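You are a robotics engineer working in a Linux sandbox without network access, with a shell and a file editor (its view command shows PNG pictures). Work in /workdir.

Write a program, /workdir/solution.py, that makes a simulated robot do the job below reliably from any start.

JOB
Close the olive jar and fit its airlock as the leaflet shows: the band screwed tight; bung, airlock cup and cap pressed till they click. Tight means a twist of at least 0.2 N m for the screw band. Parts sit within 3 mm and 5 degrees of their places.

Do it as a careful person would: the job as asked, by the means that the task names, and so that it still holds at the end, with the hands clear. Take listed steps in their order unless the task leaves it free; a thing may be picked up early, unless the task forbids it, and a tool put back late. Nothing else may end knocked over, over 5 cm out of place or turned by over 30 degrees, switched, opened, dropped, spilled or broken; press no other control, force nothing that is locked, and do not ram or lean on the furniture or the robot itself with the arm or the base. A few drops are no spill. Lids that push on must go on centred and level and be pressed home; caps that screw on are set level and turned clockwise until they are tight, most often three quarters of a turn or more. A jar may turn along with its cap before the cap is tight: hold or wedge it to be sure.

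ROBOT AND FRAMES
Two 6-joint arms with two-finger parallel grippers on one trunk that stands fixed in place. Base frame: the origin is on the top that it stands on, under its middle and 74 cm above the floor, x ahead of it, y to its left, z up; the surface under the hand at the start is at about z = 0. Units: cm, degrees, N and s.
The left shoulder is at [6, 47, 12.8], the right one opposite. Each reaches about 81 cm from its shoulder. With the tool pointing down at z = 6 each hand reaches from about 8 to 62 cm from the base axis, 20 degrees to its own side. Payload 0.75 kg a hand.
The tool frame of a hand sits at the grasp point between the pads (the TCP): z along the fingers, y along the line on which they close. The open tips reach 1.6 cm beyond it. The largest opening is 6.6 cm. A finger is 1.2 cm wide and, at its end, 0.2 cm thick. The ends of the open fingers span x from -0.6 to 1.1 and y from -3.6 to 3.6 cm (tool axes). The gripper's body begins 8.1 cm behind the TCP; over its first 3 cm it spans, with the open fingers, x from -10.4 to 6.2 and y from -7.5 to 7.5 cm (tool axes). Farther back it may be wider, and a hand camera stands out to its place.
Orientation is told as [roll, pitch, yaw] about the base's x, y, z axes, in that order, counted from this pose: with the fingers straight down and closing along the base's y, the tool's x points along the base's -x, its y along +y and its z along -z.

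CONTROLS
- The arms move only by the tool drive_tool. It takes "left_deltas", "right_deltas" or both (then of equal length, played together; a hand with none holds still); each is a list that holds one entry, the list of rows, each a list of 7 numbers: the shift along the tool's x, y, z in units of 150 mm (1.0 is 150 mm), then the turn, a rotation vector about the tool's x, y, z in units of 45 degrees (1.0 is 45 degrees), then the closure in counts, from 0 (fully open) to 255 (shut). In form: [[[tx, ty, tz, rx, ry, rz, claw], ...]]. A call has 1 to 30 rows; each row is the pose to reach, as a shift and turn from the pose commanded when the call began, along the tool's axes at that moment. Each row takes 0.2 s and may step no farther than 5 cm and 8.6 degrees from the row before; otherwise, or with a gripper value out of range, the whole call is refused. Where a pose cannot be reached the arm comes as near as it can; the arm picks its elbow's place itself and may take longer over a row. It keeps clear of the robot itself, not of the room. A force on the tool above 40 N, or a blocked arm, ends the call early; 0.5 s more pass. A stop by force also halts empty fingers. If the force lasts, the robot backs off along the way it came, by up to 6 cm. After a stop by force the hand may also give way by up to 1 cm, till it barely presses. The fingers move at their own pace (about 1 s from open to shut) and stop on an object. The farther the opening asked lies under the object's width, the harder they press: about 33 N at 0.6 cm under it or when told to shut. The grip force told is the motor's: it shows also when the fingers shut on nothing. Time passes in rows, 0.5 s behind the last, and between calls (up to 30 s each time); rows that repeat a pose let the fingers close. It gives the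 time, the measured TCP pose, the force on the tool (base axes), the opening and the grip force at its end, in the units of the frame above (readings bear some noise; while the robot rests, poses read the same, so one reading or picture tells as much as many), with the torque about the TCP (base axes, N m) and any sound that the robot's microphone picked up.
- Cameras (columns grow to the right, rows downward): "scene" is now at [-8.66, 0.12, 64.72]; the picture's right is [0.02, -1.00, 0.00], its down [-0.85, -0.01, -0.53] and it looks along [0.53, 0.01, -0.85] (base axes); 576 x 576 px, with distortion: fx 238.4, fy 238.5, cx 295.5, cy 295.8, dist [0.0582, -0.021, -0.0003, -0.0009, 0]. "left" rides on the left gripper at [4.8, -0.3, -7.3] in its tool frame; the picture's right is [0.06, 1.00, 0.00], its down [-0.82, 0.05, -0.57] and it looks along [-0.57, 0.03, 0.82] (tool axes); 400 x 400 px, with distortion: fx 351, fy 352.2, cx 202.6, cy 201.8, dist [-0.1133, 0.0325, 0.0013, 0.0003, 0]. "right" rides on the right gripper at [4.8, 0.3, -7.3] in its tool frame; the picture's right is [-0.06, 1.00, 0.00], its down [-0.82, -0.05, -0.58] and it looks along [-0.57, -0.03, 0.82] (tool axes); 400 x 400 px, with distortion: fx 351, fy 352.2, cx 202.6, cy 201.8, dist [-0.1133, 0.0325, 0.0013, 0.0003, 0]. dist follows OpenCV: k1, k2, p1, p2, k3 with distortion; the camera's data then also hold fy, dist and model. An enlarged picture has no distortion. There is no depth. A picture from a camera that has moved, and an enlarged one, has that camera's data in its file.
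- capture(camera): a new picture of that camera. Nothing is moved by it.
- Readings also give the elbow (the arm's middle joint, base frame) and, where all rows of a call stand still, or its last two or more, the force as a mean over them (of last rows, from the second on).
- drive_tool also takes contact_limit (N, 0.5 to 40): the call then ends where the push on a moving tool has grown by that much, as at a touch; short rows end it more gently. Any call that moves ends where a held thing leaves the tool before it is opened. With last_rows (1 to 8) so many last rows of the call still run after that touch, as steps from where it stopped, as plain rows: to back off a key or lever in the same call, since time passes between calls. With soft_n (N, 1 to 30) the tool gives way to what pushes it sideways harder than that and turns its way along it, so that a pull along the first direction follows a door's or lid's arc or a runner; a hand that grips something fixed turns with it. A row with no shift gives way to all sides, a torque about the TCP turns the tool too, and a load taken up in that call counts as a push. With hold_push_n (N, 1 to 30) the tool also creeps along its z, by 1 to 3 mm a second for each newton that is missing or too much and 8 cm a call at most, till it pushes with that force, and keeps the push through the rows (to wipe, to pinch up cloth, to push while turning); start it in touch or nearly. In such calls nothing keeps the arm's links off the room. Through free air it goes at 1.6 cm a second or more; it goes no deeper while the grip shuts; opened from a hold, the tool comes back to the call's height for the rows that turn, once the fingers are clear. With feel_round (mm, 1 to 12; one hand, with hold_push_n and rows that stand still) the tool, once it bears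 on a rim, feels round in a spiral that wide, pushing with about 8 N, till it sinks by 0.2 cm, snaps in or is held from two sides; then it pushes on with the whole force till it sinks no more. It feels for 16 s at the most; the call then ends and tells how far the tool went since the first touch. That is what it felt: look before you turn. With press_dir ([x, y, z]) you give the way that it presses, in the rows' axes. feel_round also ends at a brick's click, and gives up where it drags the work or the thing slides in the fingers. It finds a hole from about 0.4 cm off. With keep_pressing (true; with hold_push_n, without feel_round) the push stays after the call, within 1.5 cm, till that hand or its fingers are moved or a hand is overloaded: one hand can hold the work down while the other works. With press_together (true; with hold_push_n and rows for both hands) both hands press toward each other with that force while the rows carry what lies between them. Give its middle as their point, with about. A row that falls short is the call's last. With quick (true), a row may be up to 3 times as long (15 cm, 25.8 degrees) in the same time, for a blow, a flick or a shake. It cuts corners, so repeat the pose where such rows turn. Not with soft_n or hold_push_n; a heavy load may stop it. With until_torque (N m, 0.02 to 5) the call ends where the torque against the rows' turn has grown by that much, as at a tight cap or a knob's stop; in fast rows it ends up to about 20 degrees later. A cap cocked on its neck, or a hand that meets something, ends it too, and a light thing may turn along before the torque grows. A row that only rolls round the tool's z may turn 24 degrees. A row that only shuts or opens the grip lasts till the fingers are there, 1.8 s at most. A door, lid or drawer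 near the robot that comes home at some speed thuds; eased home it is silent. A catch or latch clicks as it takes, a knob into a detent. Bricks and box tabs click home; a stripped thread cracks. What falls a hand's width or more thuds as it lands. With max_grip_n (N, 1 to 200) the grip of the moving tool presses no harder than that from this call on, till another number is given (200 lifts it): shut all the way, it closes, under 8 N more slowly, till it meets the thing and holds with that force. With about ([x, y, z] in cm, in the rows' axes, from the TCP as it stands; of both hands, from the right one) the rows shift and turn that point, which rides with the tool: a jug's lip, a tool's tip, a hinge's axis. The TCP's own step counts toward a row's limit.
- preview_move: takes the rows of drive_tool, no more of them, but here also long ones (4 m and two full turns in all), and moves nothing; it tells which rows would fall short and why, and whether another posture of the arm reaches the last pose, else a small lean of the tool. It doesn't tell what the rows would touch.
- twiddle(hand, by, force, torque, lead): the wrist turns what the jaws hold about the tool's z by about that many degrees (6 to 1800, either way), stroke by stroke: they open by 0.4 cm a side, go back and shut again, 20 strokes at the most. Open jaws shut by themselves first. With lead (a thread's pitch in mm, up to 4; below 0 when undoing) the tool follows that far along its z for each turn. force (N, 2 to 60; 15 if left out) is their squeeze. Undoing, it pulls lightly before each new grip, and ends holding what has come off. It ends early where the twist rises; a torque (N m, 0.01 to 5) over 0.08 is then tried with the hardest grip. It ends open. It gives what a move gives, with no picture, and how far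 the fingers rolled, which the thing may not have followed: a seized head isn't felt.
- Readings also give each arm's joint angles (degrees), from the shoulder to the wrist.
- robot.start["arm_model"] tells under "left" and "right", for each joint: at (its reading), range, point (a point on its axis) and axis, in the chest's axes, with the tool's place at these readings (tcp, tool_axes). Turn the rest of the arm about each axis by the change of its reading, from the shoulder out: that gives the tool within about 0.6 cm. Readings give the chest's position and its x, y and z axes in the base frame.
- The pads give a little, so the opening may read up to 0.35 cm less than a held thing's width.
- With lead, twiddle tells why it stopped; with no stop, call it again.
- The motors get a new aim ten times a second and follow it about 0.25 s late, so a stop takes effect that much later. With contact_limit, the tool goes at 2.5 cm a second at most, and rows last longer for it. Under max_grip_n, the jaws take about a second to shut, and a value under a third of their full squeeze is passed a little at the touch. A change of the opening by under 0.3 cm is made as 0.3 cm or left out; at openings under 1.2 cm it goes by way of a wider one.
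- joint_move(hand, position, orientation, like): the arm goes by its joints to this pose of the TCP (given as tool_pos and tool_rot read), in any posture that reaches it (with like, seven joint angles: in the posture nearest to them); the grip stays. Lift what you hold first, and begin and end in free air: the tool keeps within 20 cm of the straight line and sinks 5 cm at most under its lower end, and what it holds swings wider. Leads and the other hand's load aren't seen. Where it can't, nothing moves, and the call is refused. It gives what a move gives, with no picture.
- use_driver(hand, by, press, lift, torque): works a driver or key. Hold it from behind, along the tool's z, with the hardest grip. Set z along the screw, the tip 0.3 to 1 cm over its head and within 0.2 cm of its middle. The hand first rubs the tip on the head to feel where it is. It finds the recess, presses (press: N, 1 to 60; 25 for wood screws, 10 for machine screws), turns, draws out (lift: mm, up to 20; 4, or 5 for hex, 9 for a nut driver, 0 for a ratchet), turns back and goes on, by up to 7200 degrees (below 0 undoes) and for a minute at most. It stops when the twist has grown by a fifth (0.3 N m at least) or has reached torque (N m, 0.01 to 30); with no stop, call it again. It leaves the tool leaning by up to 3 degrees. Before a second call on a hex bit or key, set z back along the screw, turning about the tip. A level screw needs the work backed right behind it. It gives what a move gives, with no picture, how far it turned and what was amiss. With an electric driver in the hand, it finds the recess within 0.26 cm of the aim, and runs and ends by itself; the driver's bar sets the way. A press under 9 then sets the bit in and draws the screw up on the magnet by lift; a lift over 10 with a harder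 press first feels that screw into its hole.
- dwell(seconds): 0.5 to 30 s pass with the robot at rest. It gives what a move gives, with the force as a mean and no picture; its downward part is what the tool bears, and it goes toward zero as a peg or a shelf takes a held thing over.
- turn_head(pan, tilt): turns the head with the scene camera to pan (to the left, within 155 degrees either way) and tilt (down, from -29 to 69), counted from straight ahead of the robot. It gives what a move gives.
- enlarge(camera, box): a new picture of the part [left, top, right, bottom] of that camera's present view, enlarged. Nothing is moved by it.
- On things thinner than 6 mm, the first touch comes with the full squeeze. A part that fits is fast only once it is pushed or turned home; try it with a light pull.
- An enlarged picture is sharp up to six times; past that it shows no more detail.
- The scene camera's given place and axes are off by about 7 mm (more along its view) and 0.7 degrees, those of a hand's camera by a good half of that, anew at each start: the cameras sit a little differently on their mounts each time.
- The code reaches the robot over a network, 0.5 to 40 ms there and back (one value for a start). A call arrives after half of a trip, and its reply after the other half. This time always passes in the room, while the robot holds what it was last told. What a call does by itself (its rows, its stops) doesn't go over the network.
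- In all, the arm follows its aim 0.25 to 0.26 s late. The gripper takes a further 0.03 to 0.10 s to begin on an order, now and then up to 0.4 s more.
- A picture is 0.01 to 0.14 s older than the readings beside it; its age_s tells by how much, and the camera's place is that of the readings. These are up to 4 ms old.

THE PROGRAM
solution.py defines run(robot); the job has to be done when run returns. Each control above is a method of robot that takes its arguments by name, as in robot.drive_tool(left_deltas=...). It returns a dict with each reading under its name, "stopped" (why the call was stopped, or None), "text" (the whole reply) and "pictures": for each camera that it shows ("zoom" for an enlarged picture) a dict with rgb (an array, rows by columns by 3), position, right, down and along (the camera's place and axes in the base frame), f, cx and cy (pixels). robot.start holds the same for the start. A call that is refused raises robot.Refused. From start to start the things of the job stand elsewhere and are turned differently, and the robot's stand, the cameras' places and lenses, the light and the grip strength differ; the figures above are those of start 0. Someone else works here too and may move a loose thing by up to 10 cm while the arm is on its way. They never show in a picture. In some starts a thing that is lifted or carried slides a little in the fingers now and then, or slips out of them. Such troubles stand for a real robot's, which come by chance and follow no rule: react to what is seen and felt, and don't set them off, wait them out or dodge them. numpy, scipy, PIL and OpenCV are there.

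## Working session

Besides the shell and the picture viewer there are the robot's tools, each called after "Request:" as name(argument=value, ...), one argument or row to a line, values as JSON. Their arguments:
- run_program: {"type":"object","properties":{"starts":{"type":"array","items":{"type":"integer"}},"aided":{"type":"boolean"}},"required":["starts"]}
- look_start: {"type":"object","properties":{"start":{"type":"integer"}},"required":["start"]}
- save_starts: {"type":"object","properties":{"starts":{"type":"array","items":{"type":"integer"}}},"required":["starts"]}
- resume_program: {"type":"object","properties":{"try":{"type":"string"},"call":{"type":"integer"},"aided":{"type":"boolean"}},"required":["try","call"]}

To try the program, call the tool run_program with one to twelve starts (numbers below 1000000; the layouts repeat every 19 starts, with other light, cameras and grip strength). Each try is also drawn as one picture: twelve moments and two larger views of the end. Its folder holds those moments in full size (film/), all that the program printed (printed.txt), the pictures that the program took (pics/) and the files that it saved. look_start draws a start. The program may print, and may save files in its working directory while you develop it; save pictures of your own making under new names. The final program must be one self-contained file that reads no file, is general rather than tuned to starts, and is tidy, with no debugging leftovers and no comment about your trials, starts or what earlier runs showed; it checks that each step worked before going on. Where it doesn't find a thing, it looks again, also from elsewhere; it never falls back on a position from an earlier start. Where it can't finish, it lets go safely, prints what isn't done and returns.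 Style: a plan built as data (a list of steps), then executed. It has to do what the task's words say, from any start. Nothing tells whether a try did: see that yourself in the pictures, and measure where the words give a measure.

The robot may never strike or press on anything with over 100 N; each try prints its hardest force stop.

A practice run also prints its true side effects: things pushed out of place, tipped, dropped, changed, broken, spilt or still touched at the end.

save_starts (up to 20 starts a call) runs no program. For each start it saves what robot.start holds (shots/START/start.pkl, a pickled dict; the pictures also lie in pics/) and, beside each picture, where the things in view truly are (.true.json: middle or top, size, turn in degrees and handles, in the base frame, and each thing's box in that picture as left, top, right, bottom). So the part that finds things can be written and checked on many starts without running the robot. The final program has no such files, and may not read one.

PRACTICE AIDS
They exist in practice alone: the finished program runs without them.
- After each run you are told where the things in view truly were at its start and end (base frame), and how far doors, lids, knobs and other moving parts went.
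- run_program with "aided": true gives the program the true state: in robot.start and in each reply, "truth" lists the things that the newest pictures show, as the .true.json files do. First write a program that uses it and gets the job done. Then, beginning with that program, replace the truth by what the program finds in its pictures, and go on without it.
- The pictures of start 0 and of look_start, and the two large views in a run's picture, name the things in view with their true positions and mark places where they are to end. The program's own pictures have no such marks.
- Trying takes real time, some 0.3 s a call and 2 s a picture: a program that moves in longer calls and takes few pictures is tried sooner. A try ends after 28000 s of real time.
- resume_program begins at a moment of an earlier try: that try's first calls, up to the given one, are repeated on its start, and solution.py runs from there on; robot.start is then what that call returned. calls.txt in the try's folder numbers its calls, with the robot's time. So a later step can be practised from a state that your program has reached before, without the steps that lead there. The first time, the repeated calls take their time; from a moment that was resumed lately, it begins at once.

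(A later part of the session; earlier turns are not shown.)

```bash
cd /workdir; cat src/e_arm.py src/f_room.py
```

```text
# ---------------------------------------------------------------- the arms

TOOL_DOWN = np.diag([-1.0, 1.0, -1.0])
UPPER_ARM, FOREARM, HAND_LENGTH, WRIST_REACH = np.array([6.0, 0.0, 30.0]), 30.0, 20.0, 60.3
JOINT_LOW = np.array([-173.0, -102.0, 20.0, -173.0, 5.0, -173.0])
JOINT_HIGH = np.array([173.0, 68.0, 172.0, 173.0, 124.0, 173.0])
JOINT_SLACK = np.array([1.1, 2.8, 1.7, 1.5, 1.5, 1.5])
JOINT_STIFFNESS = np.array([43.0, 265.0, 227.0, 10.0, 37.0, 10.0])
SHOULDER, ELBOW = 1, 2
FULL_OPENING = 6.6


class Trouble(Exception):
    """Something did not go as it should."""


def confirmed(body, least=0.5):
    if body.support < least:
        raise Trouble(f"the {body.name} is not where it was expected")
    return body


def tool_axes(azimuth, tilt):
    """Fingers down, leaning by tilt towards the azimuth; they close across it, the camera trails."""
    return turn((0, 0, azimuth)) @ turn((0, -tilt, 0)) @ TOOL_DOWN


def frame_round(pixels, size, least):
    """A square box inside the picture that holds the pixels."""
    low, high = np.clip(pixels.min(0), 0, size), np.clip(pixels.max(0), 0, size)
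    side = int(np.clip((high - low).max(), least, size.min()))
    corner = np.clip((low + high - side) / 2, 0, size - side).astype(int)
    return [int(v) for v in (*corner, *(corner + side))]


class Arm:
    """Kinematics of one arm; lean is how the tool truly stands against its reading, in the arm's plane."""

    def __init__(self, side, shoulder):
        self.side, self.shoulder = side, np.array(shoulder, float)
        self.sense = -1.0 if side == "left" else 1.0
        self.lean = np.zeros(3)
        self.caution = 0.0              # more room that plans leave it, once it has fallen short of a pose

    def fall_short(self):
        self.caution = min(self.caution + 1.0, 3.0)
        raise Trouble(f"the {self.side} arm does not reach its goal")

    def plane(self, pos):
        return turn((0, 0, bearing(pos - self.shoulder)))

    def lean_at(self, pos):
        return turn(self.plane(pos) @ self.lean)

    def chain(self, q):
        """Elbow, wrist, TCP, tool axes and the six joint axes."""
        waist = turn((0, 0, self.sense * q[0]))
        elbow = self.shoulder + waist @ turn((0, q[1], 0)) @ UPPER_ARM
        forearm = waist @ turn((0, q[1] + q[2], 0)) @ turn((0, 0, self.sense * q[3]))
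        wrist = elbow + FOREARM * forearm[:, 2]
        axes = forearm @ turn((0, q[4], 0)) @ turn((0, 0, self.sense * q[5]))
        hinges = [self.sense * UP, waist[:, 1], waist[:, 1], self.sense * forearm[:, 2], forearm[:, 1],
                  self.sense * axes[:, 2]]
        tcp = wrist + HAND_LENGTH * axes[:, 2]
        return elbow, wrist, tcp, self.lean_at(tcp) @ axes, np.array(hinges)

    def forward(self, q):
        return self.chain(q)[2:4]

    def jacobian(self, q):
        """Shift (cm) and turn (degrees) of the TCP for a degree of each joint."""
        elbow, wrist, tcp, _, hinges = self.chain(q)
        pivots = np.array([self.shoulder, self.shoulder, elbow, wrist, wrist, wrist])
        return np.column_stack([np.radians(np.cross(hinges, tcp - pivots)), hinges]).T

    def reach(self, pos, axes):
        """From the shoulder to the wrist, as the readings have it."""
        return pos - HAND_LENGTH * self.lean_at(pos).T @ axes[:, 2] - self.shoulder

    def inverse(self, pos, axes, spare=0.0):
        """Joint angles with the elbow up, or None unless the pose is in reach with so many cm to spare."""
        reach, axes = self.reach(pos, axes), self.lean_at(pos).T @ axes
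        upper, distance = np.linalg.norm(UPPER_ARM), np.linalg.norm(reach)
        if not 5.0 < distance < WRIST_REACH - spare:
            return None
        crook = angle(UP, UPPER_ARM)
        bend = np.degrees(np.arccos((distance ** 2 - upper ** 2 - FOREARM ** 2) / (2 * upper * FOREARM)))
        lift = np.degrees(np.arccos((distance ** 2 + upper ** 2 - FOREARM ** 2) / (2 * upper * distance)))
        q = [self.sense * bearing(reach), angle(UP, reach) - lift - crook, bend + crook]
        rest = (turn((0, 0, bearing(reach))) @ turn((0, q[1] + q[2], 0))).T @ axes
        q += [self.sense * bearing(rest[:, 2]), angle(UP, rest[:, 2]), self.sense * bearing(rest[2] * (-1, 1, 0))]
        q, margin = np.array(q), min(3 * spare, 7.0)
        return q if np.all((q >= JOINT_LOW + margin) & (q <= JOINT_HIGH - margin)) else None

    def drawn_in(self, pos, axes, spare):
        """The pose, shifted level towards the shoulder if it is not in reach with so many cm to spare."""
        reach = self.reach(pos, axes)
        most = np.sqrt(max((WRIST_REACH - spare) ** 2 - reach[2] ** 2, 0.0))
        return pos - max(sideways(reach) - most, 0.0) * unit(flat(reach)), axes

    def glide(self, pose, point, step, count, resting):
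        """Poses that shift and turn a point of the tool by equal steps, as well as may be with some joints at rest.

        The big joints have so much friction that they would not follow small changes anyway."""
        q, poses = self.inverse(*pose), []
        if q is None:
            self.fall_short()
        lever, moving = (point - pose[0]) @ pose[1], np.delete(np.arange(6), resting)
        for _ in range(4 * count):
            axes, jacobian = self.forward(q)[1], self.jacobian(q)
            jacobian[:3] += np.radians(np.cross(jacobian[3:].T, axes @ lever).T)
            weight = np.diag([1.0, 1.0, 1.0 if len(moving) > 4 else 0.0, 0.0, 0.0, 0.0])
            weight[3:, 3:] = 0.1 * (np.eye(3) - 0.95 * np.outer(axes[:, 1], axes[:, 1]))
            q[moving] += np.linalg.lstsq(weight @ jacobian[:, moving], weight @ step / 4, rcond=1e-4)[0]
            poses.append(self.forward(q))
        return poses[3::4]

    def reaching(self, point, axes, at=(0.0, 0.0, 0.0)):
        """A pose that has the point at that place of the tool's frame, tilted as little as the arm needs."""
        for tilt in sorted(range(-30, 64, 3), key=abs):
            tilted = turn(-tilt * self.plane(point)[:, 1]) @ axes
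            if self.inverse(point - tilted @ at, tilted, 2.5) is not None:
                return point - tilted @ at, tilted
        return point - axes @ at, axes


def line(start, goal, step):
    """Poses along the straight way between two poses."""
    shift, rotation = goal[0] - start[0], turn_vector(goal[1] @ start[1].T)
    count = int(max(np.linalg.norm(shift) / step, np.linalg.norm(rotation) / min(7.0, 5 * step))) + 1
    return [(start[0] + shift * k / count, turn(rotation * k / count) @ start[1]) for k in range(1, count + 1)]


class Hand(Arm):
    """One arm with its gripper and camera; load is what it holds, in the tool's frame."""

    def __init__(self, link, side):
        start = link.robot.start
        super().__init__(side, np.add(start["arm_model"][side]["point"][1], start["chest position"]))
        self.link, self.claw, self.load = link, 0.0, None
        self.strain = np.zeros(6)
        self.camera = View(start["pictures"][side])
        self.camera.eye = (self.camera.eye - self.pos) @ self.axes
        self.camera.axes = self.axes.T @ self.camera.axes
        self.mount, self.calibrated = np.zeros(3), False
        rest = flat(self.shoulder) + (22.0, 4.0 * self.sense, 32.0)
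        self.home = rest, tool_axes(bearing(rest - self.shoulder), 0.0)

    def reading(self, name):
        return self.link.state[f"{self.side}_{name}"]

    @property
    def pos(self):
        return np.array(self.reading("tool_pos"), float)

    @property
    def read_axes(self):
        return Rotation.from_euler("xyz", self.reading("tool_rot"), degrees=True).as_matrix() @ TOOL_DOWN

    @property
    def axes(self):
        return self.lean_at(self.pos) @ self.read_axes

    @property
    def pose(self):
        return self.pos, self.axes

    @property
    def joints(self):
        return np.delete(np.array(self.reading("joint angles"), float), 2)

    @property
    def opening(self):
        return float(self.reading("grip_width"))

    @property
    def parked(self):
        return np.linalg.norm(self.pos - self.home[0]) < 4.0

    @property
    def held(self):
        return self.load and self.load.moved(self.pos, self.axes, np.zeros(3))

    @held.setter
    def held(self, body):
        self.load = body and body.moved(-self.pos, self.axes.T, self.pos)

    # -- moving

    def play(self, poses, **options):
        """Run through poses, told against the present reading; gives the last reply.

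        The arm is never stretched out fully, for its elbow could swing through and stay there."""
        now, *reaches = (np.linalg.norm(self.reach(*pose)) for pose in (self.pose, *poses))
        if max(reaches) > max(now + 0.1, WRIST_REACH - 0.6):
            self.fall_short()
        poses = [(self.pos, self.read_axes)] + [(pos, self.lean_at(pos).T @ axes) for pos, axes in poses]
        for first in range(0, len(poses) - 1, 30):
            pos, axes = poses[first]
            rows = [[*(axes.T @ (p - pos) / 15.0), *(turn_vector(axes.T @ a) / 45.0), self.claw]
                    for p, a in poses[first + 1:first + 31]]
            reply = self.link.call("drive_tool", **{self.side + "_deltas": [np.array(rows).tolist()]}, **options)
            if reply["stopped"]:
                self.strain[:] = 0.0
                if "left the tool" in reply["stopped"]:
                    self.load = None
                    raise Trouble(f"the {self.side} hand has lost what it held")
                if not {"contact_limit", "until_torque", "feel_round"} & set(options):
                    raise Trouble(f"the {self.side} arm {reply['stopped']}")
                break
            if "out of reach" in reply["text"]:
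                self.fall_short()
        return reply

    def shift(self, shift, step=1.5, **options):
        return self.play(line(self.pose, (self.pos + shift, self.axes), step), **options)

    def stroke(self, pos, axes):
        """Come down on a pose with every joint sliding the same way each time, so that friction repeats."""
        q = self.inverse(pos, axes)
        jacobian = self.jacobian(self.joints if q is None else q)
        way = np.where(np.linalg.lstsq(jacobian, np.r_[-UP, 0, 0, 0], rcond=1e-3)[0] < -0.5, -1.0, 1.0)
        way[SHOULDER] = 1.0
        way[3] = -1.0 if jacobian[:3, 0] @ jacobian[:3, 3] > 0 else 1.0
        back = -jacobian @ (way * JOINT_SLACK)
        high = self.drawn_in(pos + flat(back[:3]) + max(back[2], 2.0) * UP, turn(back[3:]) @ axes, 1.5)
        self.play(line(self.pose, high, 2.5) + [high] + line(high, (pos, axes), 0.8))

    def settle(self, pos, axes, within):
        """Stroke until the reading is that near to the pose, sideways."""
        for _ in range(6):
            self.stroke(pos, axes)
            if sideways(pos - self.pos) < within and abs(pos[2] - self.pos[2]) < 0.5:
                break
            within *= 1.15

    def bear_down(self, depth, force=0.0):
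        """Go straight down, then wind up the soft joints just so that they push straight down with a force."""
        down, count = np.r_[-UP, 0, 0, 0], int(abs(depth) / 0.35) + 1
        rising = np.linalg.lstsq(self.jacobian(self.joints), down, rcond=1e-3)[0][SHOULDER] < 0
        point = self.held.middle if self.load else self.fingers().middle
        way = self.glide(self.pose, point, down * depth / count, count, [SHOULDER] if rising else [])
        q = self.inverse(*way[-1])
        q = self.joints if q is None else q
        torque = np.degrees(self.jacobian(q)[2]) / 100.0 * -force
        aim = q + np.degrees(torque / JOINT_STIFFNESS)
        self.play(way + line(way[-1], self.forward(aim), 0.5))
        self.strain += aim - self.joints

    def nudge(self, shift):
        """Shift the tool by a few mm, adding to the command until the joints' friction gives way."""
        goal = self.pos + shift
        for _ in range(8):
            if (goal - self.pos) @ unit(shift) > 0.04:
                self.shift(0.6 * flat(goal - self.pos), 0.1)

    def feel(self, width):
        """Push down lightly and feel round in a spiral of so many mm until the tool sinks."""
        self.play([self.pose] * 2, hold_push_n=5.0, feel_round=width, press_dir=(-UP @ self.read_axes).tolist())

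    def twist(self, point, degrees, torque):
        """Turn clockwise about a point, up to a torque; gives how far it went and whether it met that torque."""
        before = bearing(self.axes[:, 1])
        way = self.glide(self.pose, point, np.r_[0, 0, 0, -UP * degrees / 30], 30, [SHOULDER, ELBOW])
        stopped = self.play(way, until_torque=torque)["stopped"]
        return (before - bearing(self.axes[:, 1]) + 90.0) % 360.0 - 90.0, "torque grew" in (stopped or "")

    def ease(self):
        """Take back what the command has gone beyond the touch."""
        pos, axes = self.forward(self.joints - self.strain)
        self.strain[:] = 0.0
        self.play(line(self.pose, self.drawn_in(pos + 0.3 * UP, axes, 1.0), 0.8))

    def retreat(self):
        """Get clear of whatever the hand is at, as well as the arm can."""
        with suppress(Trouble):
            if not self.load:
                self.let_go(0.6)
        with suppress(Trouble):
            self.ease()
        with suppress(Trouble):
            rise = np.clip(35.0 - self.pos[2], 0.0, 4.0) * UP
            self.play(line(self.pose, self.reaching(*self.drawn_in(self.pos + rise, self.axes, 2.6)), 1.5))

    def grip(self, opening, force=200.0):
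        self.claw = float(np.clip(255.0 * (1 - opening / FULL_OPENING), 0, 255))
        self.play([self.pose] * 2, max_grip_n=force)

    def let_go(self, by):
        self.load = None
        self.grip(min(self.opening + by, FULL_OPENING))

    # -- looking

    def fingers(self):
        return Fingers(self.pos, self.axes, self.opening)

    def view(self, points=None):
        """A picture from the hand, enlarged round the given points."""
        box = None
        if points is not None:
            box = frame_round(self.camera.project((points - self.pos) @ self.axes - self.mount), self.camera.size, 100)
        view = View(self.link.picture(self.side, box), self.camera.white)
        lean = self.lean_at(self.pos)
        view.eye = self.pos + lean @ (view.eye - self.pos) + self.axes @ self.mount
        view.axes = lean @ view.axes
        view.fingers = self.fingers().shadows(view)
        return view

    def calibrate(self):
        """Learn the camera's colour cast from the table, and its true place from the open fingers."""
        view = self.view()
        self.camera.white = view.white = table_white(view)
        found = fit(view, self.fingers(), 1.8, 2.5, 0.5)
        if found.support > 0.6:
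            self.mount -= (found.pos - self.pos) @ self.axes
        self.calibrated = True

    def refit_load(self, view, others=()):
        """Measure anew how the part sits in the fingers, in which it may have given way, slid or swung."""
        pads, hinge = self.pos + (FINGER_TIP - 0.4) * self.axes[:, 2], self.axes[:, 1]
        ovals, bulge = SHAPES[self.load.name].ovals, np.cross(hinge, self.held.axis)
        if len(ovals) > 1:
            give = 0.55 * np.outer(bulge, bulge) - np.outer(hinge, hinge)
            shapes = [replace(self.held, squash=np.eye(3) + oval * give) for oval in ovals]
            self.held = max(shapes, key=lambda body: fit(view, body, 0.7, 0.5, 3.0, others).support)
        guesses = [self.held.moved(0.0, turn(swung * hinge), pads) for swung in (0, 13, -13, 26, -26, 40, -40)]
        body = best_fit(view, guesses, 0.7, 8.0, others)
        if np.linalg.norm(body.middle - self.held.middle) > 2.5:
            raise Trouble(f"the {body.name} is not in the {self.side} hand")
        self.held = confirmed(body, 0.35 if fill(view, body, others) > 0.8 else 0.55)
        return self.held

    def level(self, body):
        """Learn the tool's lean from a body that is known to rest as usual; gives the body set right."""
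        correction = swing(body.axis, slanted(SHAPES[body.parts[0][0]].rests[0], bearing(body.axis)))
        self.lean += correction @ self.plane(self.pos)
        return body.moved(0.0, turn(correction), self.pos)


class Link:
    """The robot, with its latest readings."""

    def __init__(self, robot):
        self.robot, self.state, self.clicks = robot, dict(robot.start), 0
        self.hands = [Hand(self, side) for side in ("left", "right")]

    def call(self, name, **arguments):
        try:
            reply = getattr(self.robot, name)(**arguments)
        except self.robot.Refused as refusal:
            raise Trouble(f"the robot refused: {refusal}") from refusal
        self.state.update(reply)
        self.clicks += any(text.startswith("heard") and "snap" in text for text in reply["text"].splitlines())
        return reply

    def picture(self, camera, box=None):
        if box is None:
            return self.call("capture", camera=camera)["pictures"][camera]
        return self.call("enlarge", camera=camera, box=box)["pictures"]["zoom"]


# ---------------------------------------------------------------- the room

def block(*spans):
    """Points that fill a box."""
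    lines = [np.linspace(low, high, int((high - low) / 3.0) + 2) for low, high in spans]
    return np.stack(np.meshgrid(*lines), -1).reshape(-1, 3)


GRIPPER_BODY = np.vstack([block((-3.5, 3.5), (-7.5, 7.5), (-13.5, -8.1)), block((-10.4, -4), (-2.5, 2.5), (-13, -8.1)),
                          block((3, 6.4), (-1.6, 1.6), (-11, -6.5)), block((-3, 3), (-3.5, 3.5), (-23, -15))])
SAFE = 2.2


class Room:
    """What stands on the table; obstacles are upright columns, as rows of x, y, radius and top."""

    def __init__(self, hands):
        self.things, self.fixtures, self.stack_top = {}, np.zeros((0, 4)), SHAPES["jar"].height
        self.in_vain = []               # where hands have gone for a part since one was last taken
        self.robot = np.array([(0, 0, 6, 3), (0, 0, 2.8, 70)]
                              + [(*hand.shoulder[:2], *size) for hand in hands for size in ((10, 2), (8, 20))])

    def on_table(self, point, radius):
        """Whether a thing of that radius can stand there."""
        apart = np.linalg.norm(self.robot[:, :2] - point[:2], axis=1) - self.robot[:, 2]
        return bool(apart.min() > radius and -8.0 < point[0] < 62.0 and abs(point[1]) < 58.0)

    def plausible(self, body):
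        """Whether a part can lie there: on the table, and not where hands have gone for it in vain again and again."""
        visits = sum(sideways(body.middle - place) < 2.0 for place in self.in_vain)
        return self.on_table(body.middle, -2.0) and visits < 3

    def columns(self, without, caution):
        rows = []
        for name, body in self.things.items():
            if name in without:
                continue
            if name == "jar":
                rows += [(*body.pos[:2], *size) for size in ((5.75, 12.5), (4.6, 14.2), (3.0, self.stack_top))]
            else:
                low, high = body.span
                top = np.ptp(body.hull()[:, 2]) if body.loose else body.hull()[:, 2].max()
                rows += [(*body.at(z)[:2], body.radius, top) for z in (low + 0.5, (low + high) / 2, high - 0.5)]
        return np.vstack([self.robot + (0, 0, caution, 0), self.fixtures, np.reshape(rows, (-1, 4))])

    def gaps(self, points, without=(), caution=0.0):
        """The distance from each point to the nearest obstacle."""
        columns = self.columns(without, caution)
        aside = np.linalg.norm(points[:, None, :2] - columns[:, :2], axis=2) - columns[:, 2]
        above = points[:, 2:] - columns[:, 3]
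        return np.where((aside > 0) & (above > 0), np.hypot(aside, above), np.maximum(aside, above)).min(1)

    def clearance(self, hand, pose, opening=FULL_OPENING, touched=(), load=None, sag=0.0, margin=0.0):
        """How freely the arm stands at a pose, SAFE being just enough; the fingers may touch some things."""
        q = hand.inverse(*pose)
        if q is None:
            return -np.inf
        elbow, wrist = hand.chain(q)[:2]
        pose = (pose[0] - sag * UP, pose[1])
        body = pose[0] + GRIPPER_BODY @ pose[1].T
        fingers = Fingers(*pose, opening)
        ends = [fingers.corner(side, x, 1, back) for side in (1, -1) for x in (1, -1) for back in (0, 1.5, 3, 5, 7)]
        if load is not None:
            ends += list(pose[0] + load.hull() @ pose[1].T)
        things = min(self.gaps(body, (), hand.caution).min(), self.gaps(np.array(ends), touched).min() + 1.5,
                     self.gaps(np.linspace(elbow, wrist, 8)).min() - 3.5)
        return min(things - margin, 2 * body[:, 2].min() - 0.6)

    def route(self, hand, goal):
        """A free way for the hand: up, over by its joints, if need be drawn in to its shoulder, and down."""
        def freedom(poses, sag=0.0):
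            return min(self.clearance(hand, pose, hand.opening, load=hand.load, sag=sag) for pose in poses)

        best, most = None, -np.inf
        for drawn, level in product((0.0, 7.0), (10.0, 16.0, 22.0, 27.0, 32.0, 37.0)):
            ends = [hand.reaching(pos + max(level - pos[2], 0.0) * UP, axes) for pos, axes in (hand.pose, goal)]
            via = [(pos + drawn * unit(flat(hand.shoulder - pos)), axes) for pos, axes in ends]
            stops = [hand.inverse(*pose) for pose in (ends[0], *via, ends[1])]
            if any(q is None for q in stops):
                continue
            joints = np.vstack([np.linspace(a, b, int(max(abs(b - a)) / 1.5) + 2) for a, b in zip(stops, stops[1:])])
            over = [ends[0], *thinned([hand.forward(q) for q in joints]), ends[1]]
            up, down = line(hand.pose, ends[0], 3.0), line(ends[1], goal, 3.0)
            rising = freedom(up)
            free = min(freedom(over, 3.5), freedom(down), SAFE if rising >= freedom([hand.pose]) - 0.3 else rising)
            if free > most + 0.1 * drawn:
                best, most = up + over + down, free
            if most > SAFE - 0.5:
                break
        if most < 0.0:
            raise Trouble(f"there is no free way for the {hand.side} arm")
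        return best


def thinned(poses):
    """As few of the poses as the robot's longest step allows."""
    kept = [poses[0]]
    for pose, (pos, axes) in zip(poses[1:], poses[2:]):
        if np.linalg.norm(pos - kept[-1][0]) > 4.2 or np.linalg.norm(turn_vector(axes @ kept[-1][1].T)) > 8.0:
            kept.append(pose)
    return kept[1:] + poses[-1:]
```

```bash
cd /workdir; ls runs | grep 066; grep -n "TROUBLE\|STOP\|SURVEY" runs/066_start106*/log.txt | head -60; cat runs/066_start106*/printed.txt | head -40
```

```text
066_start106
066_start124
066_start149
066_start156
066_start160
066_start165
066_start186
066_start187
066_start196
066_start242
066_start293
066_start63
3:[6 4] SURVEY jar[27.5  -6.74]s0:0.88 lid[38.77 14.61]s0:0.98 bung[ 51.74 -34.99]s0:0.97 cap[ 21.31 -28.33]s0:0.96 seal[27.05 29.06]s0:0.95 float[  6.73 -20.64]s0:0.95 weight[ 14.06 -19.66]s0:0.89 cup[ 47.57 -16.35]s90:0.88 fix 140
177:[162 355] STOP stopped in row 8 (right hand): the force on the tool changed by as much as was asked; the commanded pose now lies on the row's line, as far along as the tool got
236:[262 547] STOP stopped in row 14 (right hand): the torque grew by the amount asked; the commanded pose is now the measured one
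243:[275 566] STOP stopped in row 3 (right hand): the torque grew by the amount asked; the commanded pose is now the measured one
328:[331 668] TROUBLE the cup is not where it was expected
330:[340 682] SURVEY jar[27.69 -7.18]s0:0.79 cap[ 21.31 -28.33]s0:0.97 float[  6.73 -20.64]s0:0.94 cup[ 45.66 -30.98]s90:0.86 fix 140
342:[350 715] STOP stopped in row 4 (right hand): the held thing left the tool; the commanded pose is now the measured one
343:[350 715] TROUBLE the right hand has lost what it held
345:[359 725] SURVEY jar[27.67 -7.16]s0:0.80 cap[ 21.31 -28.33]s0:0.96 float[  6.73 -20.64]s0:0.94 cup[ 45.78 -32.33]s90:0.87 fix 140
360:[372 766] STOP stopped in row 8 (right hand): the force on the tool changed by as much as was asked; the commanded pose now lies on the row's line, as far along as the tool got
416:[396 819] TROUBLE the cup does not go into its place
418:[398 821] TROUBLE no hand can bring the cup to a better place
420:[400 823] TROUBLE no hand can bring the cup to a better place
422:[402 825] TROUBLE no hand can bring the cup to a better place
424:[404 826] TROUBLE no hand can bring the cup to a better place
426:[406 828] TROUBLE no hand can bring the cup to a better place
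428:[408 829] TROUBLE no hand can bring the cup to a better place
430:[410 830] TROUBLE no hand can bring the cup to a better place
432:[412 832] TROUBLE no hand can bring the cup to a better place
434:[414 833] TROUBLE no hand can bring the cup to a better place
436:[416 835] TROUBLE no hand can bring the cup to a better place
438:[418 836] TROUBLE no hand can bring the cup to a better place
440:[420 838] TROUBLE no hand can bring the cup to a better place
442:[422 839] TROUBLE no hand can bring the cup to a better place
444:[424 840] TROUBLE no hand can bring the cup to a better place
446:[426 842] TROUBLE no hand can bring the cup to a better place
448:[428 843] TROUBLE no hand can bring the cup to a better place
450:[430 845] TROUBLE no hand can bring the cup to a better place
452:[432 846] TROUBLE no hand can bring the cup to a better place
454:[434 848] TROUBLE no hand can bring the cup to a better place
456:[436 849] TROUBLE no hand can bring the cup to a better place
458:[438 851] TROUBLE no hand can bring the cup to a better place
459:[440 852] TROUBLE no hand can bring the cup to a better place
460:[442 854] TROUBLE no hand can bring the cup to a better place
461:[444 855] TROUBLE no hand can bring the cup to a better place
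462:[446 856] TROUBLE no hand can bring the cup to a better place
put cup: the cup is not where it was expected
put cup: the right hand has lost what it held
put cup: the cup does not go into its place
put cup: no hand can bring the cup to a better place
put cup: no hand can bring the cup to a better place
put cup: no hand can bring the cup to a better place
put cup: no hand can bring the cup to a better place
put cup: no hand can bring the cup to a better place
put cup: no hand can bring the cup to a better place
put cup: no hand can bring the cup to a better place
put cup: no hand can bring the cup to a better place
put cup: no hand can bring the cup to a better place
put cup: no hand can bring the cup to a better place
put cup: no hand can bring the cup to a better place
put cup: no hand can bring the cup to a better place
put cup: no hand can bring the cup to a better place
put cup: no hand can bring the cup to a better place
put cup: no hand can bring the cup to a better place
put cup: no hand can bring the cup to a better place
put cup: no hand can bring the cup to a better place
put cup: no hand can bring the cup to a better place
put cup: no hand can bring the cup to a better place
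put cup: no hand can bring the cup to a better place
put cup: no hand can bring the cup to a better place
withdrawing: no hand can bring the cup to a better place
withdrawing: no hand can bring the cup to a better place
withdrawing: no hand can bring the cup to a better place
withdrawing: no hand can bring the cup to a better place
not done: put cup, click cup, put float, centre float, put cap, click cap
```

```bash
cd /workdir; sed -n 305,420p runs/066_start106/log.txt | cut -c1-230; ls runs/066_start106
```

```text
[315 638] come_over bung
[316 640] press right 1.7 11.5
[321 647]   fit#173 bung moved [-0.04 -0.03  0.16] turn [ 0.16  0.49 -0.  ] at [28.01 -5.76 17.39] sup 0.99 fill 0.90 
[322 650] TEXT heard: snap
[322 650] bear 1.75 11.5 went [-0.05 -0.06 -1.53] F [4.8, 10.4, 19.5]
[325 654] put cup
[325 654] take right cup
[328 662]    TRUE lid [-0.1  0.  17.2] tilt 0; bung [-0.1  0.  18.4] tilt 0
[328 662]   fit#174 cup moved [-2.22 -2.82 -0.99] turn [-0.1   0.27  0.35] at [ 48.61 -17.85   0.8 ] sup 0.25 fill 0.57 
[328 662]   fit#175 cup moved [-2.18 -0.87  0.02] turn [-0.57  1.4  -1.  ] at [ 46.45 -18.78   0.73] sup 0.77 fill 0.98 
[328 662]   fit#176 cup moved [-2.1  -0.84  0.04] turn [-1.44  3.42  0.53] at [ 46.49 -18.67   1.04] sup 0.77 fill 0.98 
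[328 662]   fit#177 cup moved [-2.12 -0.85  0.03] turn [ 2.83 -6.95  0.3 ] at [ 46.48 -18.69   0.86] sup 0.78 fill 0.98 
[328 662]   fit#178 cup moved [-2.25 -0.91  0.01] turn [ 0.06 -0.16  0.14] at [ 39.84 -21.39   0.8 ] sup 0.42 fill 0.69 
[328 662]   fit#179 cup moved [-2.36 -0.94  0.06] turn [ 0.64 -1.73 -0.44] at [ 39.73 -21.39   1.17] sup 0.42 fill 0.70 
[328 662]   fit#180 cup moved [-2.28 -0.93  0.01] turn [ 2.35 -6.07  0.64] at [ 39.92 -21.4   -0.02] sup 0.30 fill 0.69 
[328 662] take right cup
[330 668]   fit#181 cup moved [-1.36  0.67 -0.22] turn [ 1.2  -2.95  0.6 ] at [ 45.1  -17.99   1.78] sup 0.08 fill 0.00 
[330 668]   fit#182 cup moved [-0.01  0.01 -0.04] turn [ 1.09 -2.68  0.58] at [ 45.07 -17.94   1.91] sup 0.10 fill 0.00 
[330 668]   fit#183 cup moved [-0.02  0.12 -0.02] turn [-0.16 -0.54  2.  ] at [ 44.98 -17.77   2.21] sup 0.09 fill 0.00 
[330 668]   fit#184 cup moved [-0.02 -0.1   0.21] turn [ 0.49 -1.47 -1.79] at [ 45.12 -18.18   1.65] sup 0.18 fill 0.00 
[330 668]   fit#185 cup moved [-0.83  0.76  0.23] turn [ 0.28 -0.84 -1.18] at [ 37.78 -19.87   1.95] sup 0.10 fill 0.00 
[330 668]   fit#186 cup moved [-1.07  0.88 -0.65] turn [-1.1   2.05 -1.23] at [ 37.61 -19.72   1.69] sup 0.06 fill 0.00 
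[330 668]   fit#187 cup moved [-1.7  -0.7  -0.12] turn [ 1.23 -2.95  0.18] at [ 36.96 -21.4    1.03] sup 0.13 fill 0.00 
[331 668] TROUBLE the cup is not where it was expected
[331 668] start_afresh 8
[340 682] SURVEY jar[27.69 -7.18]s0:0.79 cap[ 21.31 -28.33]s0:0.97 float[  6.73 -20.64]s0:0.94 cup[ 45.66 -30.98]s90:0.86 fix 140
[340 682] put cup
[340 682] take right cup
[343 702]   fit#192 cup moved [ 0.79  0.64 -0.19] turn [ 0.11 -0.49  0.29] at [ 49.87 -29.54   1.64] sup 0.88 fill 0.95 
[343 702]   fit#193 cup moved [ 0.01  0.   -0.02] turn [ 0.15 -0.65  0.02] at [ 49.88 -29.53   1.66] sup 0.84 fill 0.95 
[343 702]   fit#194 cup moved [ 0.04  0.01 -0.07] turn [-1.18  5.08  0.03] at [ 49.91 -29.53   1.68] sup 0.87 fill 0.95 
[343 702]   fit#195 cup moved [-0.  0. -0.] turn [ 1.58 -6.8   0.  ] at [ 49.87 -29.54   1.64] sup 0.88 fill 0.95 
[343 702]   fit#196 cup moved [-1.76 -0.4  -0.2 ] turn [ 0.26 -1.11  0.09] at [ 41.28 -31.54   1.37] sup 0.75 fill 0.89 
[343 702]   fit#197 cup moved [-1.75 -0.35 -0.34] turn [ 1.62 -6.9   0.13] at [ 41.29 -31.49   1.29] sup 0.69 fill 0.90 
[343 702]   fit#198 cup moved [-1.71 -0.4  -0.32] turn [-0.93  3.82  0.37] at [ 41.33 -31.55   1.13] sup 0.76 fill 0.91 
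[345 706]   fit#199 cup moved [ 0.09  0.06 -0.03] turn [-0.04  0.16  0.03] at [ 49.87 -29.49   1.54] sup 0.91 fill 0.96 
[347 709]   fit#200 cup moved [-0.    0.01  0.01] turn [-0.    0.02  0.06] at [ 49.88 -29.48   1.55] sup 0.89 fill 0.95 
[350 715] STOP stopped in row 4 (right hand): the held thing left the tool; the commanded pose is now the measured one
[350 715] TROUBLE the right hand has lost what it held
[350 715] start_afresh 8
[359 725] SURVEY jar[27.67 -7.16]s0:0.80 cap[ 21.31 -28.33]s0:0.96 float[  6.73 -20.64]s0:0.94 cup[ 45.78 -32.33]s90:0.87 fix 140
[359 725] put cup
[359 725] relay
[359 725] take right cup
[361 742]   fit#204 cup moved [ 1.99  0.77 -0.38] turn [ 0.18 -0.55 -1.91] at [ 51.14 -30.58   1.46] sup 0.75 fill 0.98 
[361 742]   fit#205 cup moved [-0.2  -0.04  0.37] turn [-0.23  0.79 -0.17] at [ 50.94 -30.63   1.78] sup 0.91 fill 0.95 
[361 742]   fit#206 cup moved [-0.19 -0.03  0.3 ] turn [ 1.73 -5.94 -0.15] at [ 50.86 -30.65   2.55] sup 0.68 fill 0.96 
[361 742]   fit#207 cup moved [-0.16 -0.02  0.3 ] turn [ 1.17 -4.12 -0.16] at [ 50.97 -30.62   1.59] sup 0.92 fill 0.95 
[361 742]   fit#208 cup moved [-1.93 -0.53  0.28] turn [ 0.01 -0.06 -0.12] at [ 42.46 -33.05   1.73] sup 0.93 fill 0.93 
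[361 742]   fit#209 cup moved [-1.93 -0.53  0.28] turn [ 1.93 -6.76 -0.12] at [ 42.46 -33.05   1.73] sup 0.93 fill 0.93 
[361 742]   fit#210 cup moved [-2.04 -0.56  0.18] turn [-0.28  1.02 -0.11] at [ 42.36 -33.07   1.27] sup 0.63 fill 0.93 
[363 747]   fit#211 cup moved [-0.01  0.22 -0.04] turn [ 0.1  -0.36  0.04] at [ 50.97 -30.39   1.78] sup 0.95 fill 0.97 
[365 750]   fit#212 cup moved [-0.01  0.02 -0.01] turn [ 0.01 -0.02  0.03] at [ 50.94 -30.38   1.76] sup 0.95 fill 0.97 
[369 755]   fit#213 cup moved [-0.04  0.11  0.04] turn [ 0.07 -0.13  0.85] at [ 50.44 -30.43   4.63] sup 0.93 fill 0.97 
[369 755] set_down right cup
[372 766] STOP stopped in row 8 (right hand): the force on the tool changed by as much as was asked; the commanded pose now lies on the row's line, as far along as the tool got
[374 769] take right cup
[377 776]   fit#214 cup moved [ 0.94  0.24 -0.32] turn [-0.    1.34  0.32] at [ 42.33 -29.79   1.56] sup 0.87 fill 0.95 
[377 776]   fit#215 cup moved [-0.  0. -0.] turn [-0.    0.01  0.  ] at [ 42.33 -29.79   1.56] sup 0.86 fill 0.95 
[377 776]   fit#216 cup moved [-0. -0. -0.] turn [ 0.06 -6.88  0.  ] at [ 42.33 -29.79   1.57] sup 0.87 fill 0.95 
[377 776]   fit#217 cup moved [ 0.03  0.   -0.02] turn [-0.05  5.54 -0.01] at [ 42.36 -29.79   1.46] sup 0.80 fill 0.95 
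[377 776]   fit#218 cup moved [ 1.86  0.01 -0.18] turn [-0.01  0.86  0.23] at [ 51.21 -29.7    1.33] sup 0.74 fill 0.90 
[377 776]   fit#219 cup moved [ 1.86  0.01 -0.22] turn [-0.01  0.92 -0.02] at [ 51.18 -29.72   1.72] sup 0.75 fill 0.90 
[377 776]   fit#220 cup moved [ 1.86  0.01 -0.19] turn [ 0.08 -5.96  0.26] at [ 51.21 -29.7    1.31] sup 0.74 fill 0.90 
[379 781]   fit#221 cup moved [-0.15  0.13 -0.  ] turn [ 0.   -0.17  0.22] at [ 42.45 -29.67   1.41] sup 0.91 fill 0.95 
[381 784]   fit#222 cup moved [ 0.02 -0.01 -0.  ] turn [ 0.   -0.09 -0.  ] at [ 42.46 -29.67   1.41] sup 0.91 fill 0.95 
[385 789]   fit#223 cup moved [-0.06  0.06  0.02] turn [0.02 0.68 0.71] at [ 42.03 -29.88   4.65] sup 0.92 fill 0.98 
[385 789] approach right cup
[387 795]    TRUE cup [-3.5 -9.3 26.8] tilt 5
[387 795]   fit#224 cup moved [0.01 0.07 0.01] turn [0.21 0.18 0.01] at [ 24.75 -15.36  23.73] sup 0.73 fill 1.00 
[387 795]   fit#225 cup moved [0.01 0.07 0.01] turn [0.21 0.18 0.01] at [ 24.75 -15.36  23.73] sup 0.73 fill 1.00 
[387 795]   fit#226 cup moved [-0.42 -0.34 -0.12] turn [ 3.79 -2.89  0.07] at [ 24.17 -15.9   23.66] sup 0.52 fill 1.00 
[387 795]   fit#227 cup moved [ 0.08  0.04 -0.01] turn [-2.51  4.14  0.16] at [ 24.91 -15.2   23.65] sup 0.47 fill 0.99 
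[387 795]   fit#228 cup moved [-0.83 -0.8   0.14] turn [ 1.31 -1.03 -0.01] at [ 23.34 -16.83  24.13] sup 0.45 fill 0.99 
[387 795]   fit#229 cup moved [-0.15 -0.27 -0.11] turn [-0.86  2.96  0.71] at [ 25.07 -15.05  23.66] sup 0.28 fill 0.99 
[387 795]   fit#230 cup moved [-0.33 -0.21  0.07] turn [ 1.41 -2.1   0.54] at [ 23.62 -16.54  24.33] sup 0.31 fill 1.00 
[387 795]   fit#231 cup moved [-0.69 -0.25 -0.2 ] turn [ 0.96 -0.14  0.52] at [ 25.02 -14.6   23.91] sup 0.34 fill 0.96 
[387 795]   fit#232 bung moved [ 0.08 -0.06  0.54] turn [ 1.8   1.39 -0.  ] at [27.7  -5.21  0.69] sup 0.73 fill 0.71 rel [-3.51 -9.43  0.02]
[387 795] align right cup
[390 803]    TRUE cup [-1.2 -1.5 23.7] tilt 1
[390 803]   fit#233 cup moved [ 0.01 -0.04  0.02] turn [-0.21  0.05 -0.  ] at [26.82 -7.61 20.71] sup 0.77 fill 0.99 
[390 803]   fit#234 cup moved [ 0.01 -0.04  0.02] turn [-0.21  0.06 -0.  ] at [26.82 -7.61 20.71] sup 0.77 fill 0.99 
[390 803]   fit#235 cup moved [-0.07 -0.12  0.05] turn [ 3.82 -3.6   0.01] at [26.63 -7.79 20.79] sup 0.43 fill 0.99 
[390 803]   fit#236 cup moved [ 0.12 -0.02 -0.01] turn [-3.54  4.56  0.19] at [26.98 -7.44 20.62] sup 0.43 fill 0.99 
[390 803]   fit#237 cup moved [ 0.25  0.3  -0.18] turn [-1.78  0.28  0.49] at [26.43 -8.03 20.86] sup 0.40 fill 0.99 
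[390 803]   fit#238 cup moved [-0.88 -0.88  0.18] turn [-0.36  0.47  0.05] at [26.55 -7.77 20.97] sup 0.47 fill 0.94 
[390 803]   fit#239 cup moved [-0.1  -0.01  0.05] turn [ 2.44 -3.2   0.56] at [25.98 -8.42 21.22] sup 0.31 fill 0.99 
[390 803]   fit#240 cup moved [-1.19 -0.71  0.45] turn [ 3.77 -1.22  1.46] at [26.6  -7.04 21.65] sup 0.55 fill 0.88 
[390 803]   fit#241 bung moved [-0.27 -0.02  0.03] turn [ 0.21  0.22 -0.  ] at [27.99 -5.98  0.49] sup 0.95 fill 0.84 rel [-1.25 -1.56  0.  ]
[392 809]    TRUE weight [-0.1  0.  14.4] tilt 0; cup [ 0.   0.  23.6] tilt 1
[392 809]   fit#242 cup moved [-0.01  0.02 -0.02] turn [0.08 0.07 0.  ] at [28.06 -6.06 20.62] sup 0.78 fill 0.99 
[392 809]   fit#243 cup moved [-0.01  0.02 -0.02] turn [0.08 0.07 0.  ] at [28.06 -6.06 20.62] sup 0.78 fill 0.99 
[392 809]   fit#244 cup moved [-0.65 -0.46 -0.15] turn [ 2.78  0.06 -0.44] at [27.1  -6.71 20.57] sup 0.50 fill 0.97 
[392 809]   fit#245 cup moved [ 0.12  0.08 -0.03] turn [-4.21  5.31  0.19] at [28.2  -5.91 20.54] sup 0.48 fill 0.99 
[392 809]   fit#246 cup moved [ 0.29  0.44 -0.26] turn [-1.2  -0.56  0.6 ] at [27.79 -6.37 20.71] sup 0.36 fill 1.00 
[392 809]   fit#247 cup moved [ 0.1  -0.08 -0.05] turn [-0.29  3.9   1.27] at [28.58 -5.48 20.63] sup 0.34 fill 0.99 
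[392 809]   fit#248 cup moved [-0.15  0.01  0.08] turn [-0.68 -0.92  0.95] at [27.11 -7.07 21.36] sup 0.39 fill 1.00 
[392 809]   fit#249 cup moved [-1.02 -0.49  0.26] turn [2.54 1.55 2.42] at [27.87 -5.38 21.28] sup 0.47 fill 0.92 
[392 809]   fit#250 bung moved [-0.06  0.03 -0.  ] turn [-0.    0.01 -0.  ] at [28.01 -6.03  0.49] sup 0.96 fill 0.91 rel [ 0.05 -0.03  0.  ]
[393 814] bear 2.14 0.0 went [-0.01  0.13 -1.74] F [-1.6, -1.2, 5.3]
[394 814]    TRUE lid [ 0.   0.  17.2] tilt 0; bung [ 0.   0.  18.4] tilt 0; cup [ 0.1  0.3 21.9] tilt 6
[394 814]   fit#251 cup moved [0.22 0.17 0.04] turn [-2.88  2.67  0.  ] at [28.12 -5.91 18.94] sup 0.53 fill 1.00 rel [ 0.62  0.66 -0.03]
[394 814]   fit#252 cup moved [ 0.17  0.12 -0.07] turn [-2.84  2.32 -0.  ] at [28.09 -5.95 18.83] sup 0.40 fill 0.99 rel [ 0.53  0.69 -0.03]
[394 814]   fit#253 cup moved [-0.02 -0.06 -0.06] turn [-0.5   0.03  0.07] at [27.72 -6.34 18.94] sup 0.63 fill 0.99 rel [ 3.01  3.34 -0.46]
[394 814]   fit#254 cup moved [ 0.1   0.12 -0.08] turn [3.23 4.79 1.38] at [28.19 -5.23 18.82] sup 0.39 fill 0.95 rel [-1.57 -4.99 -0.54]
[394 814]   fit#255 cup moved [-0.68 -0.62 -0.24] turn [ 1.95 -1.32 -0.18] at [26.83 -7.07 18.9 ] sup 0.31 fill 0.89 rel [ 6.22  6.2  -1.47]
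[394 814]   fit#256 cup moved [ 1.29 -0.84  1.1 ] turn [-2.77  4.54  0.7 ] at [29.74 -6.2  19.99] sup 0.26 fill 0.93 rel [-6.25 -5.37 -1.36]
[394 814]   fit#257 cup moved [-0.45 -0.16 -0.28] turn [ 0.39 -0.74  0.22] at [26.76 -7.01 19.2 ] sup 0.25 fill 0.87 rel [ 9.16  9.57 -4.09]
[394 814]   fit#258 cup moved [-0.81 -0.75  1.04] turn [ 5.28 -4.04  0.61] at [28.38 -5.38 20.57] sup 0.74 fill 0.95 rel [-10.29 -11.55  -6.45]
[394 814]   fit#259 bung moved [-0.01 -0.03  0.01] turn [-0.1   0.06  0.  ] at [27.98 -6.09  0.49] sup 0.73 fill 0.69 rel [0.38 0.67 0.  ]
[394 814] GAUGE cup held [0.37 0.64 2.19] slant 47.2 sup 0.74 w 3.48
[396 819] TROUBLE the cup does not go into its place
[396 819] start_afresh 8
[398 821] TROUBLE no hand can bring the cup to a better place
[398 821] start_afresh 8
[400 823] TROUBLE no hand can bring the cup to a better place
calls.txt
film
film.png
log.txt
pics
printed.txt
saved.pkl
solution.py
```

```bash
cd /workdir; cat dev/dbg.py dev/sh.py dev/mk.sh dev/fin.sh
```

```text
import pickle, sys, time, traceback
np.set_printoptions(precision=2, suppress=True, linewidth=160)
LOG=open('log.txt','w'); SAVED=[]; CTX={'tag':'','link':None,'n':0}
def pr(*a): print(f"[{CTX['n']} {CTX['link'].state['t'] if CTX['link'] else 0:.0f}]",*a,file=LOG,flush=True)
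KEY={'olive jar':'jar','stoneware weight':'weight','rubber seal':'seal','lid with a hole':'lid','airlock float':'float','screw band':'band','rubber bung':'bung','airlock cup':'cup','airlock cap':'cap','airlock holder':'holder','leaflet':'leaflet'}
def plain(v): return dict(vars(v)) if hasattr(v,'pos') else [plain(x) for x in v] if isinstance(v,(list,tuple)) and v and hasattr(v[0],'pos') else v
def keep(tag,view,**kw): SAVED.append(dict(tag=tag,n=CTX['n'],view=dict(vars(view)),**{k:plain(v) for k,v in kw.items()}))
def dump(): pickle.dump(SAVED,open('saved.pkl','wb'))
def show(h,tag=''):
    s=h.link.state
    pr(tag,'p',h.pos,'F',h.reading('contact_force'),s.get(h.side+'_mean force'),'M',h.reading('moment'),'w',h.opening,h.reading('grasp_force'))
_fit=fit
def fit(view,model,reach,depth,lean,others=()):
    out=_fit(view,model,reach,depth,lean,others); name='+'.join(n for n,_ in model.parts) if hasattr(model,'parts') else 'fingers'
    keep(name,view,guess=model,body=out,others=list(others),args=(reach,depth,lean))
    pr(f'  fit#{len(SAVED)-1}',name,'moved',out.middle-model.middle,'turn',swing(model.axis,out.axis) if hasattr(model,'parts') else '','at',out.pos,f'sup {out.support:.2f}', f'fill {fill(view,out,others):.2f}' if hasattr(model,'parts') else '', f'rel {others[0].pos-out.at(others[0].pos[2]-out.pos[2])}' if others else '')
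    return out
_call=Link.call
def call(self,name,**a):
    CTX['link']=self; CTX['n']+=1
    r=_call(self,name,**a)
    if r.get('stopped'): pr('STOP',r['stopped'])
    if name not in('capture','enlarge'):
        lines=[l for l in r['text'].split('\n') if not l.startswith(('left_','right_','t:','chest','head','stopped in')) and l.strip() and 'joints allow' not in l]
        if lines: pr('TEXT',' | '.join(lines)[:400])
    if 'truth' in r and name in('capture','enlarge'):
        T={KEY[t['name']]:t for t in r['truth']}; CTX.setdefault('T',{}).update(T); J=CTX['T'].get('jar')
        if J:
            near=[f"{k} {np.array(t['centre'])-flat(J['centre'])} tilt {t['tilt']}"+(f" yaw {t['yaw']}" if k=='band' else '') for k,t in T.items() if t['centre'][2]>10 and k!='leaflet']
            if 'jar' in T and T['jar']['centre']+[T['jar']['yaw'],T['jar']['tilt']]!=CTX.get('J'): CTX['J']=T['jar']['centre']+[T['jar']['yaw'],T['jar']['tilt']]; near.append(f"JAR {CTX['J']}")
            near=[x for x in near if x not in CTX.get('near',[])]; CTX['near']=CTX.get('near',[])[-12:]+near
            if near: pr('   TRUE','; '.join(near))
    return r
Link.call=call
def traced(cls,*names):
    for n in names:
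        def wrap_(f,n=n):
            def g(self,*a,**k):
                pr(n,*[x.side if isinstance(x,Hand) else x.name if isinstance(x,Part) else x for x in a if isinstance(x,(str,int,float,Hand,Part))])
                return f(self,*a,**k)
            return g
        if hasattr(cls,n): setattr(cls,n,wrap_(getattr(cls,n)))
traced(Job,'take','align','relay','put','screw','press','in_place','start_afresh','centre','flatten','click','set_down','approach','come_over')
_gauge=Job.gauge
def gauge(self,h,n):
    x,m,b=_gauge(self,h,n); pr('GAUGE',n.name,'held' if h.load else 'free',m,f'slant {b:.1f} sup {x.support:.2f} w {h.opening}'); return x,m,b
Job.gauge=gauge
_bear=Hand.bear_down
def bear(self,depth,force=0.0):
    p=self.pos; r=_bear(self,depth,force); pr(f'bear {depth:.2f} {force} went',self.pos-p,'F',self.reading('contact_force')); return r
Hand.bear_down=bear
_feel=Hand.feel
def feel(self,w):
    p=self.pos; _feel(self,w); pr(f'FEEL {w} went',self.pos-p)
Hand.feel=feel
_play=Hand.play
def play(self,poses,**o):
    r=_play(self,poses,**o)
    if 'until_torque' in o: show(self,f'STROKE q6 {self.joints[5]}')
    return r
Hand.play=play
_survey=Job.survey
def survey(self):
    _survey(self); pr('SURVEY',' '.join(f"{n}{b.middle[:2]}s{b.slant:.0f}:{b.support:.2f}" for n,b in self.room.things.items()),'fix',len(self.room.fixtures))
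Job.survey=survey
_init=Trouble.__init__
def tinit(self,*a): Exception.__init__(self,*a); pr('TROUBLE',*a)
Trouble.__init__=tinit
_parts=Chart.parts; _jars=Chart.jars
def quiet(f):
    def g(self,*a):
        global fit
        loud=fit; fit=_fit
        if f is _parts: keep('chart',self.view)
        try: return f(self,*a)
        finally: fit=loud
    return g
Chart.parts=quiet(_parts); Chart.jars=quiet(_jars)

def from_truth(job,things):
    T={KEY[t['name']]:t for t in things}; cols=[]
    for n,t in T.items():
        c=np.array(t['centre'],float)
        if n=='leaflet':
            for a in np.arange(-21,21.1,3):
                for b in np.arange(-9,9.1,3): cols.append((*(c+a*heading(t['yaw'])+b*heading(t['yaw']+90))[:2],2,26.5*(1-abs(b)/9.65)))
        elif n=='holder': cols+=[(c[0],c[1]+d,3.4,2.2) for d in(-1.5,1.5)]
        elif n=='cup' and t['tilt']>45: ax=heading(t['yaw']+CUPSIGN); job.room.things[n]=Body(((n,0.),),c-3.5*ax,ax)
        else: job.room.things[n]=Body(((n,0.),),flat(c))
    job.room.fixtures=np.array(cols)
CUPSIGN=-90
def resumed(robot):
    if 'arm_model' not in robot.start:
        robot.start['arm_model']={'left':{'point':[0,[6,47,0]]},'right':{'point':[0,[6,-47,0]]}}
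    if len(robot.start.get('pictures',()))<3:
        robot.start['pictures']={s:robot.capture(camera=s)['pictures'][s] for s in('left','right','scene')}
    return robot
def midjob(robot,upto):
    job=Job(robot); names=list(PARTS); job.placed=names[:names.index(upto)]; job.clicks={n:-1 for n in job.placed}
    job.room.stack_top=max([16.5]+[PARTS[n].seat+SHAPES[n].height for n in job.placed])
    T={KEY[t['name']]:t for t in robot.capture(camera='scene')['truth']}
    for h in job.hands:
        if not h.parked: h.grip(6.6); h.shift(4*UP)
    job.room.things={'jar':Body((('jar',0.),),flat(T['jar']['centre']))}
    job.survey()
    for h in job.hands: h.grip(6.6); h.calibrate()
    return job
def experiment(f):
    def run(robot):
        try: f(resumed(robot))
        except Exception: pr(traceback.format_exc()); print(traceback.format_exc()[-400:])
        finally: dump()
    return run
_nudge=Hand.nudge
def nudge(self,s):
    p=self.pos; n=CTX['n']; _nudge(self,s); pr('NUDGE',s,'went',self.pos-p,'calls',CTX['n']-n)
Hand.nudge=nudge
"""sh.py [s=400] [-r] RUN_START:n,n,n ... : show fits"""
from env import *
a=sys.argv[1:]; raw='-r' in a; guess='-g' in a; a=[x for x in a if x[0]!='-']; size=400
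if a[0].startswith('s='): size=int(a.pop(0)[2:])
ims=[];lab=[]
for x in a:
    d,ns=x.split(':'); r,st=d.split('_'); S=load(f'/workdir/runs/{int(r):03d}_start{st}')
    for i in map(int,ns.split(',')):
        s=S[i]; v=s['view']; ms=([s['guess' if guess else 'body']] if 'body' in s else [])+s.get('others',[])
        k=2 if size>450 else 1
        ims.append(v.rgb if raw else draw(v,ms,k=k,others=s.get('others',[]))); lab.append(f"{d}:{i} {s['tag']} {ms[0].support if ms else 0:.2f}")
mont(ims,min(len(ims),1600//size),size,labels=lab)
#!/bin/bash
cd /workdir; cat src/[a-y]_*.py dev/dbg.py "${@/#/dev/}" > solution.py; python3 -m py_compile solution.py
#!/bin/bash
# last true state of each part, clicks and screw strokes
for d in /workdir/runs/$1_*; do echo "== $(basename $d) snaps $(grep -c 'snap' $d/log.txt) strokes $(grep -c STROKE $d/log.txt) thuds $(grep -c thud $d/log.txt) crack $(grep -c crack $d/log.txt)"
grep TRUE $d/log.txt | sed 's/.*TRUE //' | tr ';' '\n' | sed 's/^ *//' | awk '{l[$1]=$0} END{for(k in l) if(k!="JAR") printf "%s | ", l[k]; print ""}' | tr -s ' '; done
```

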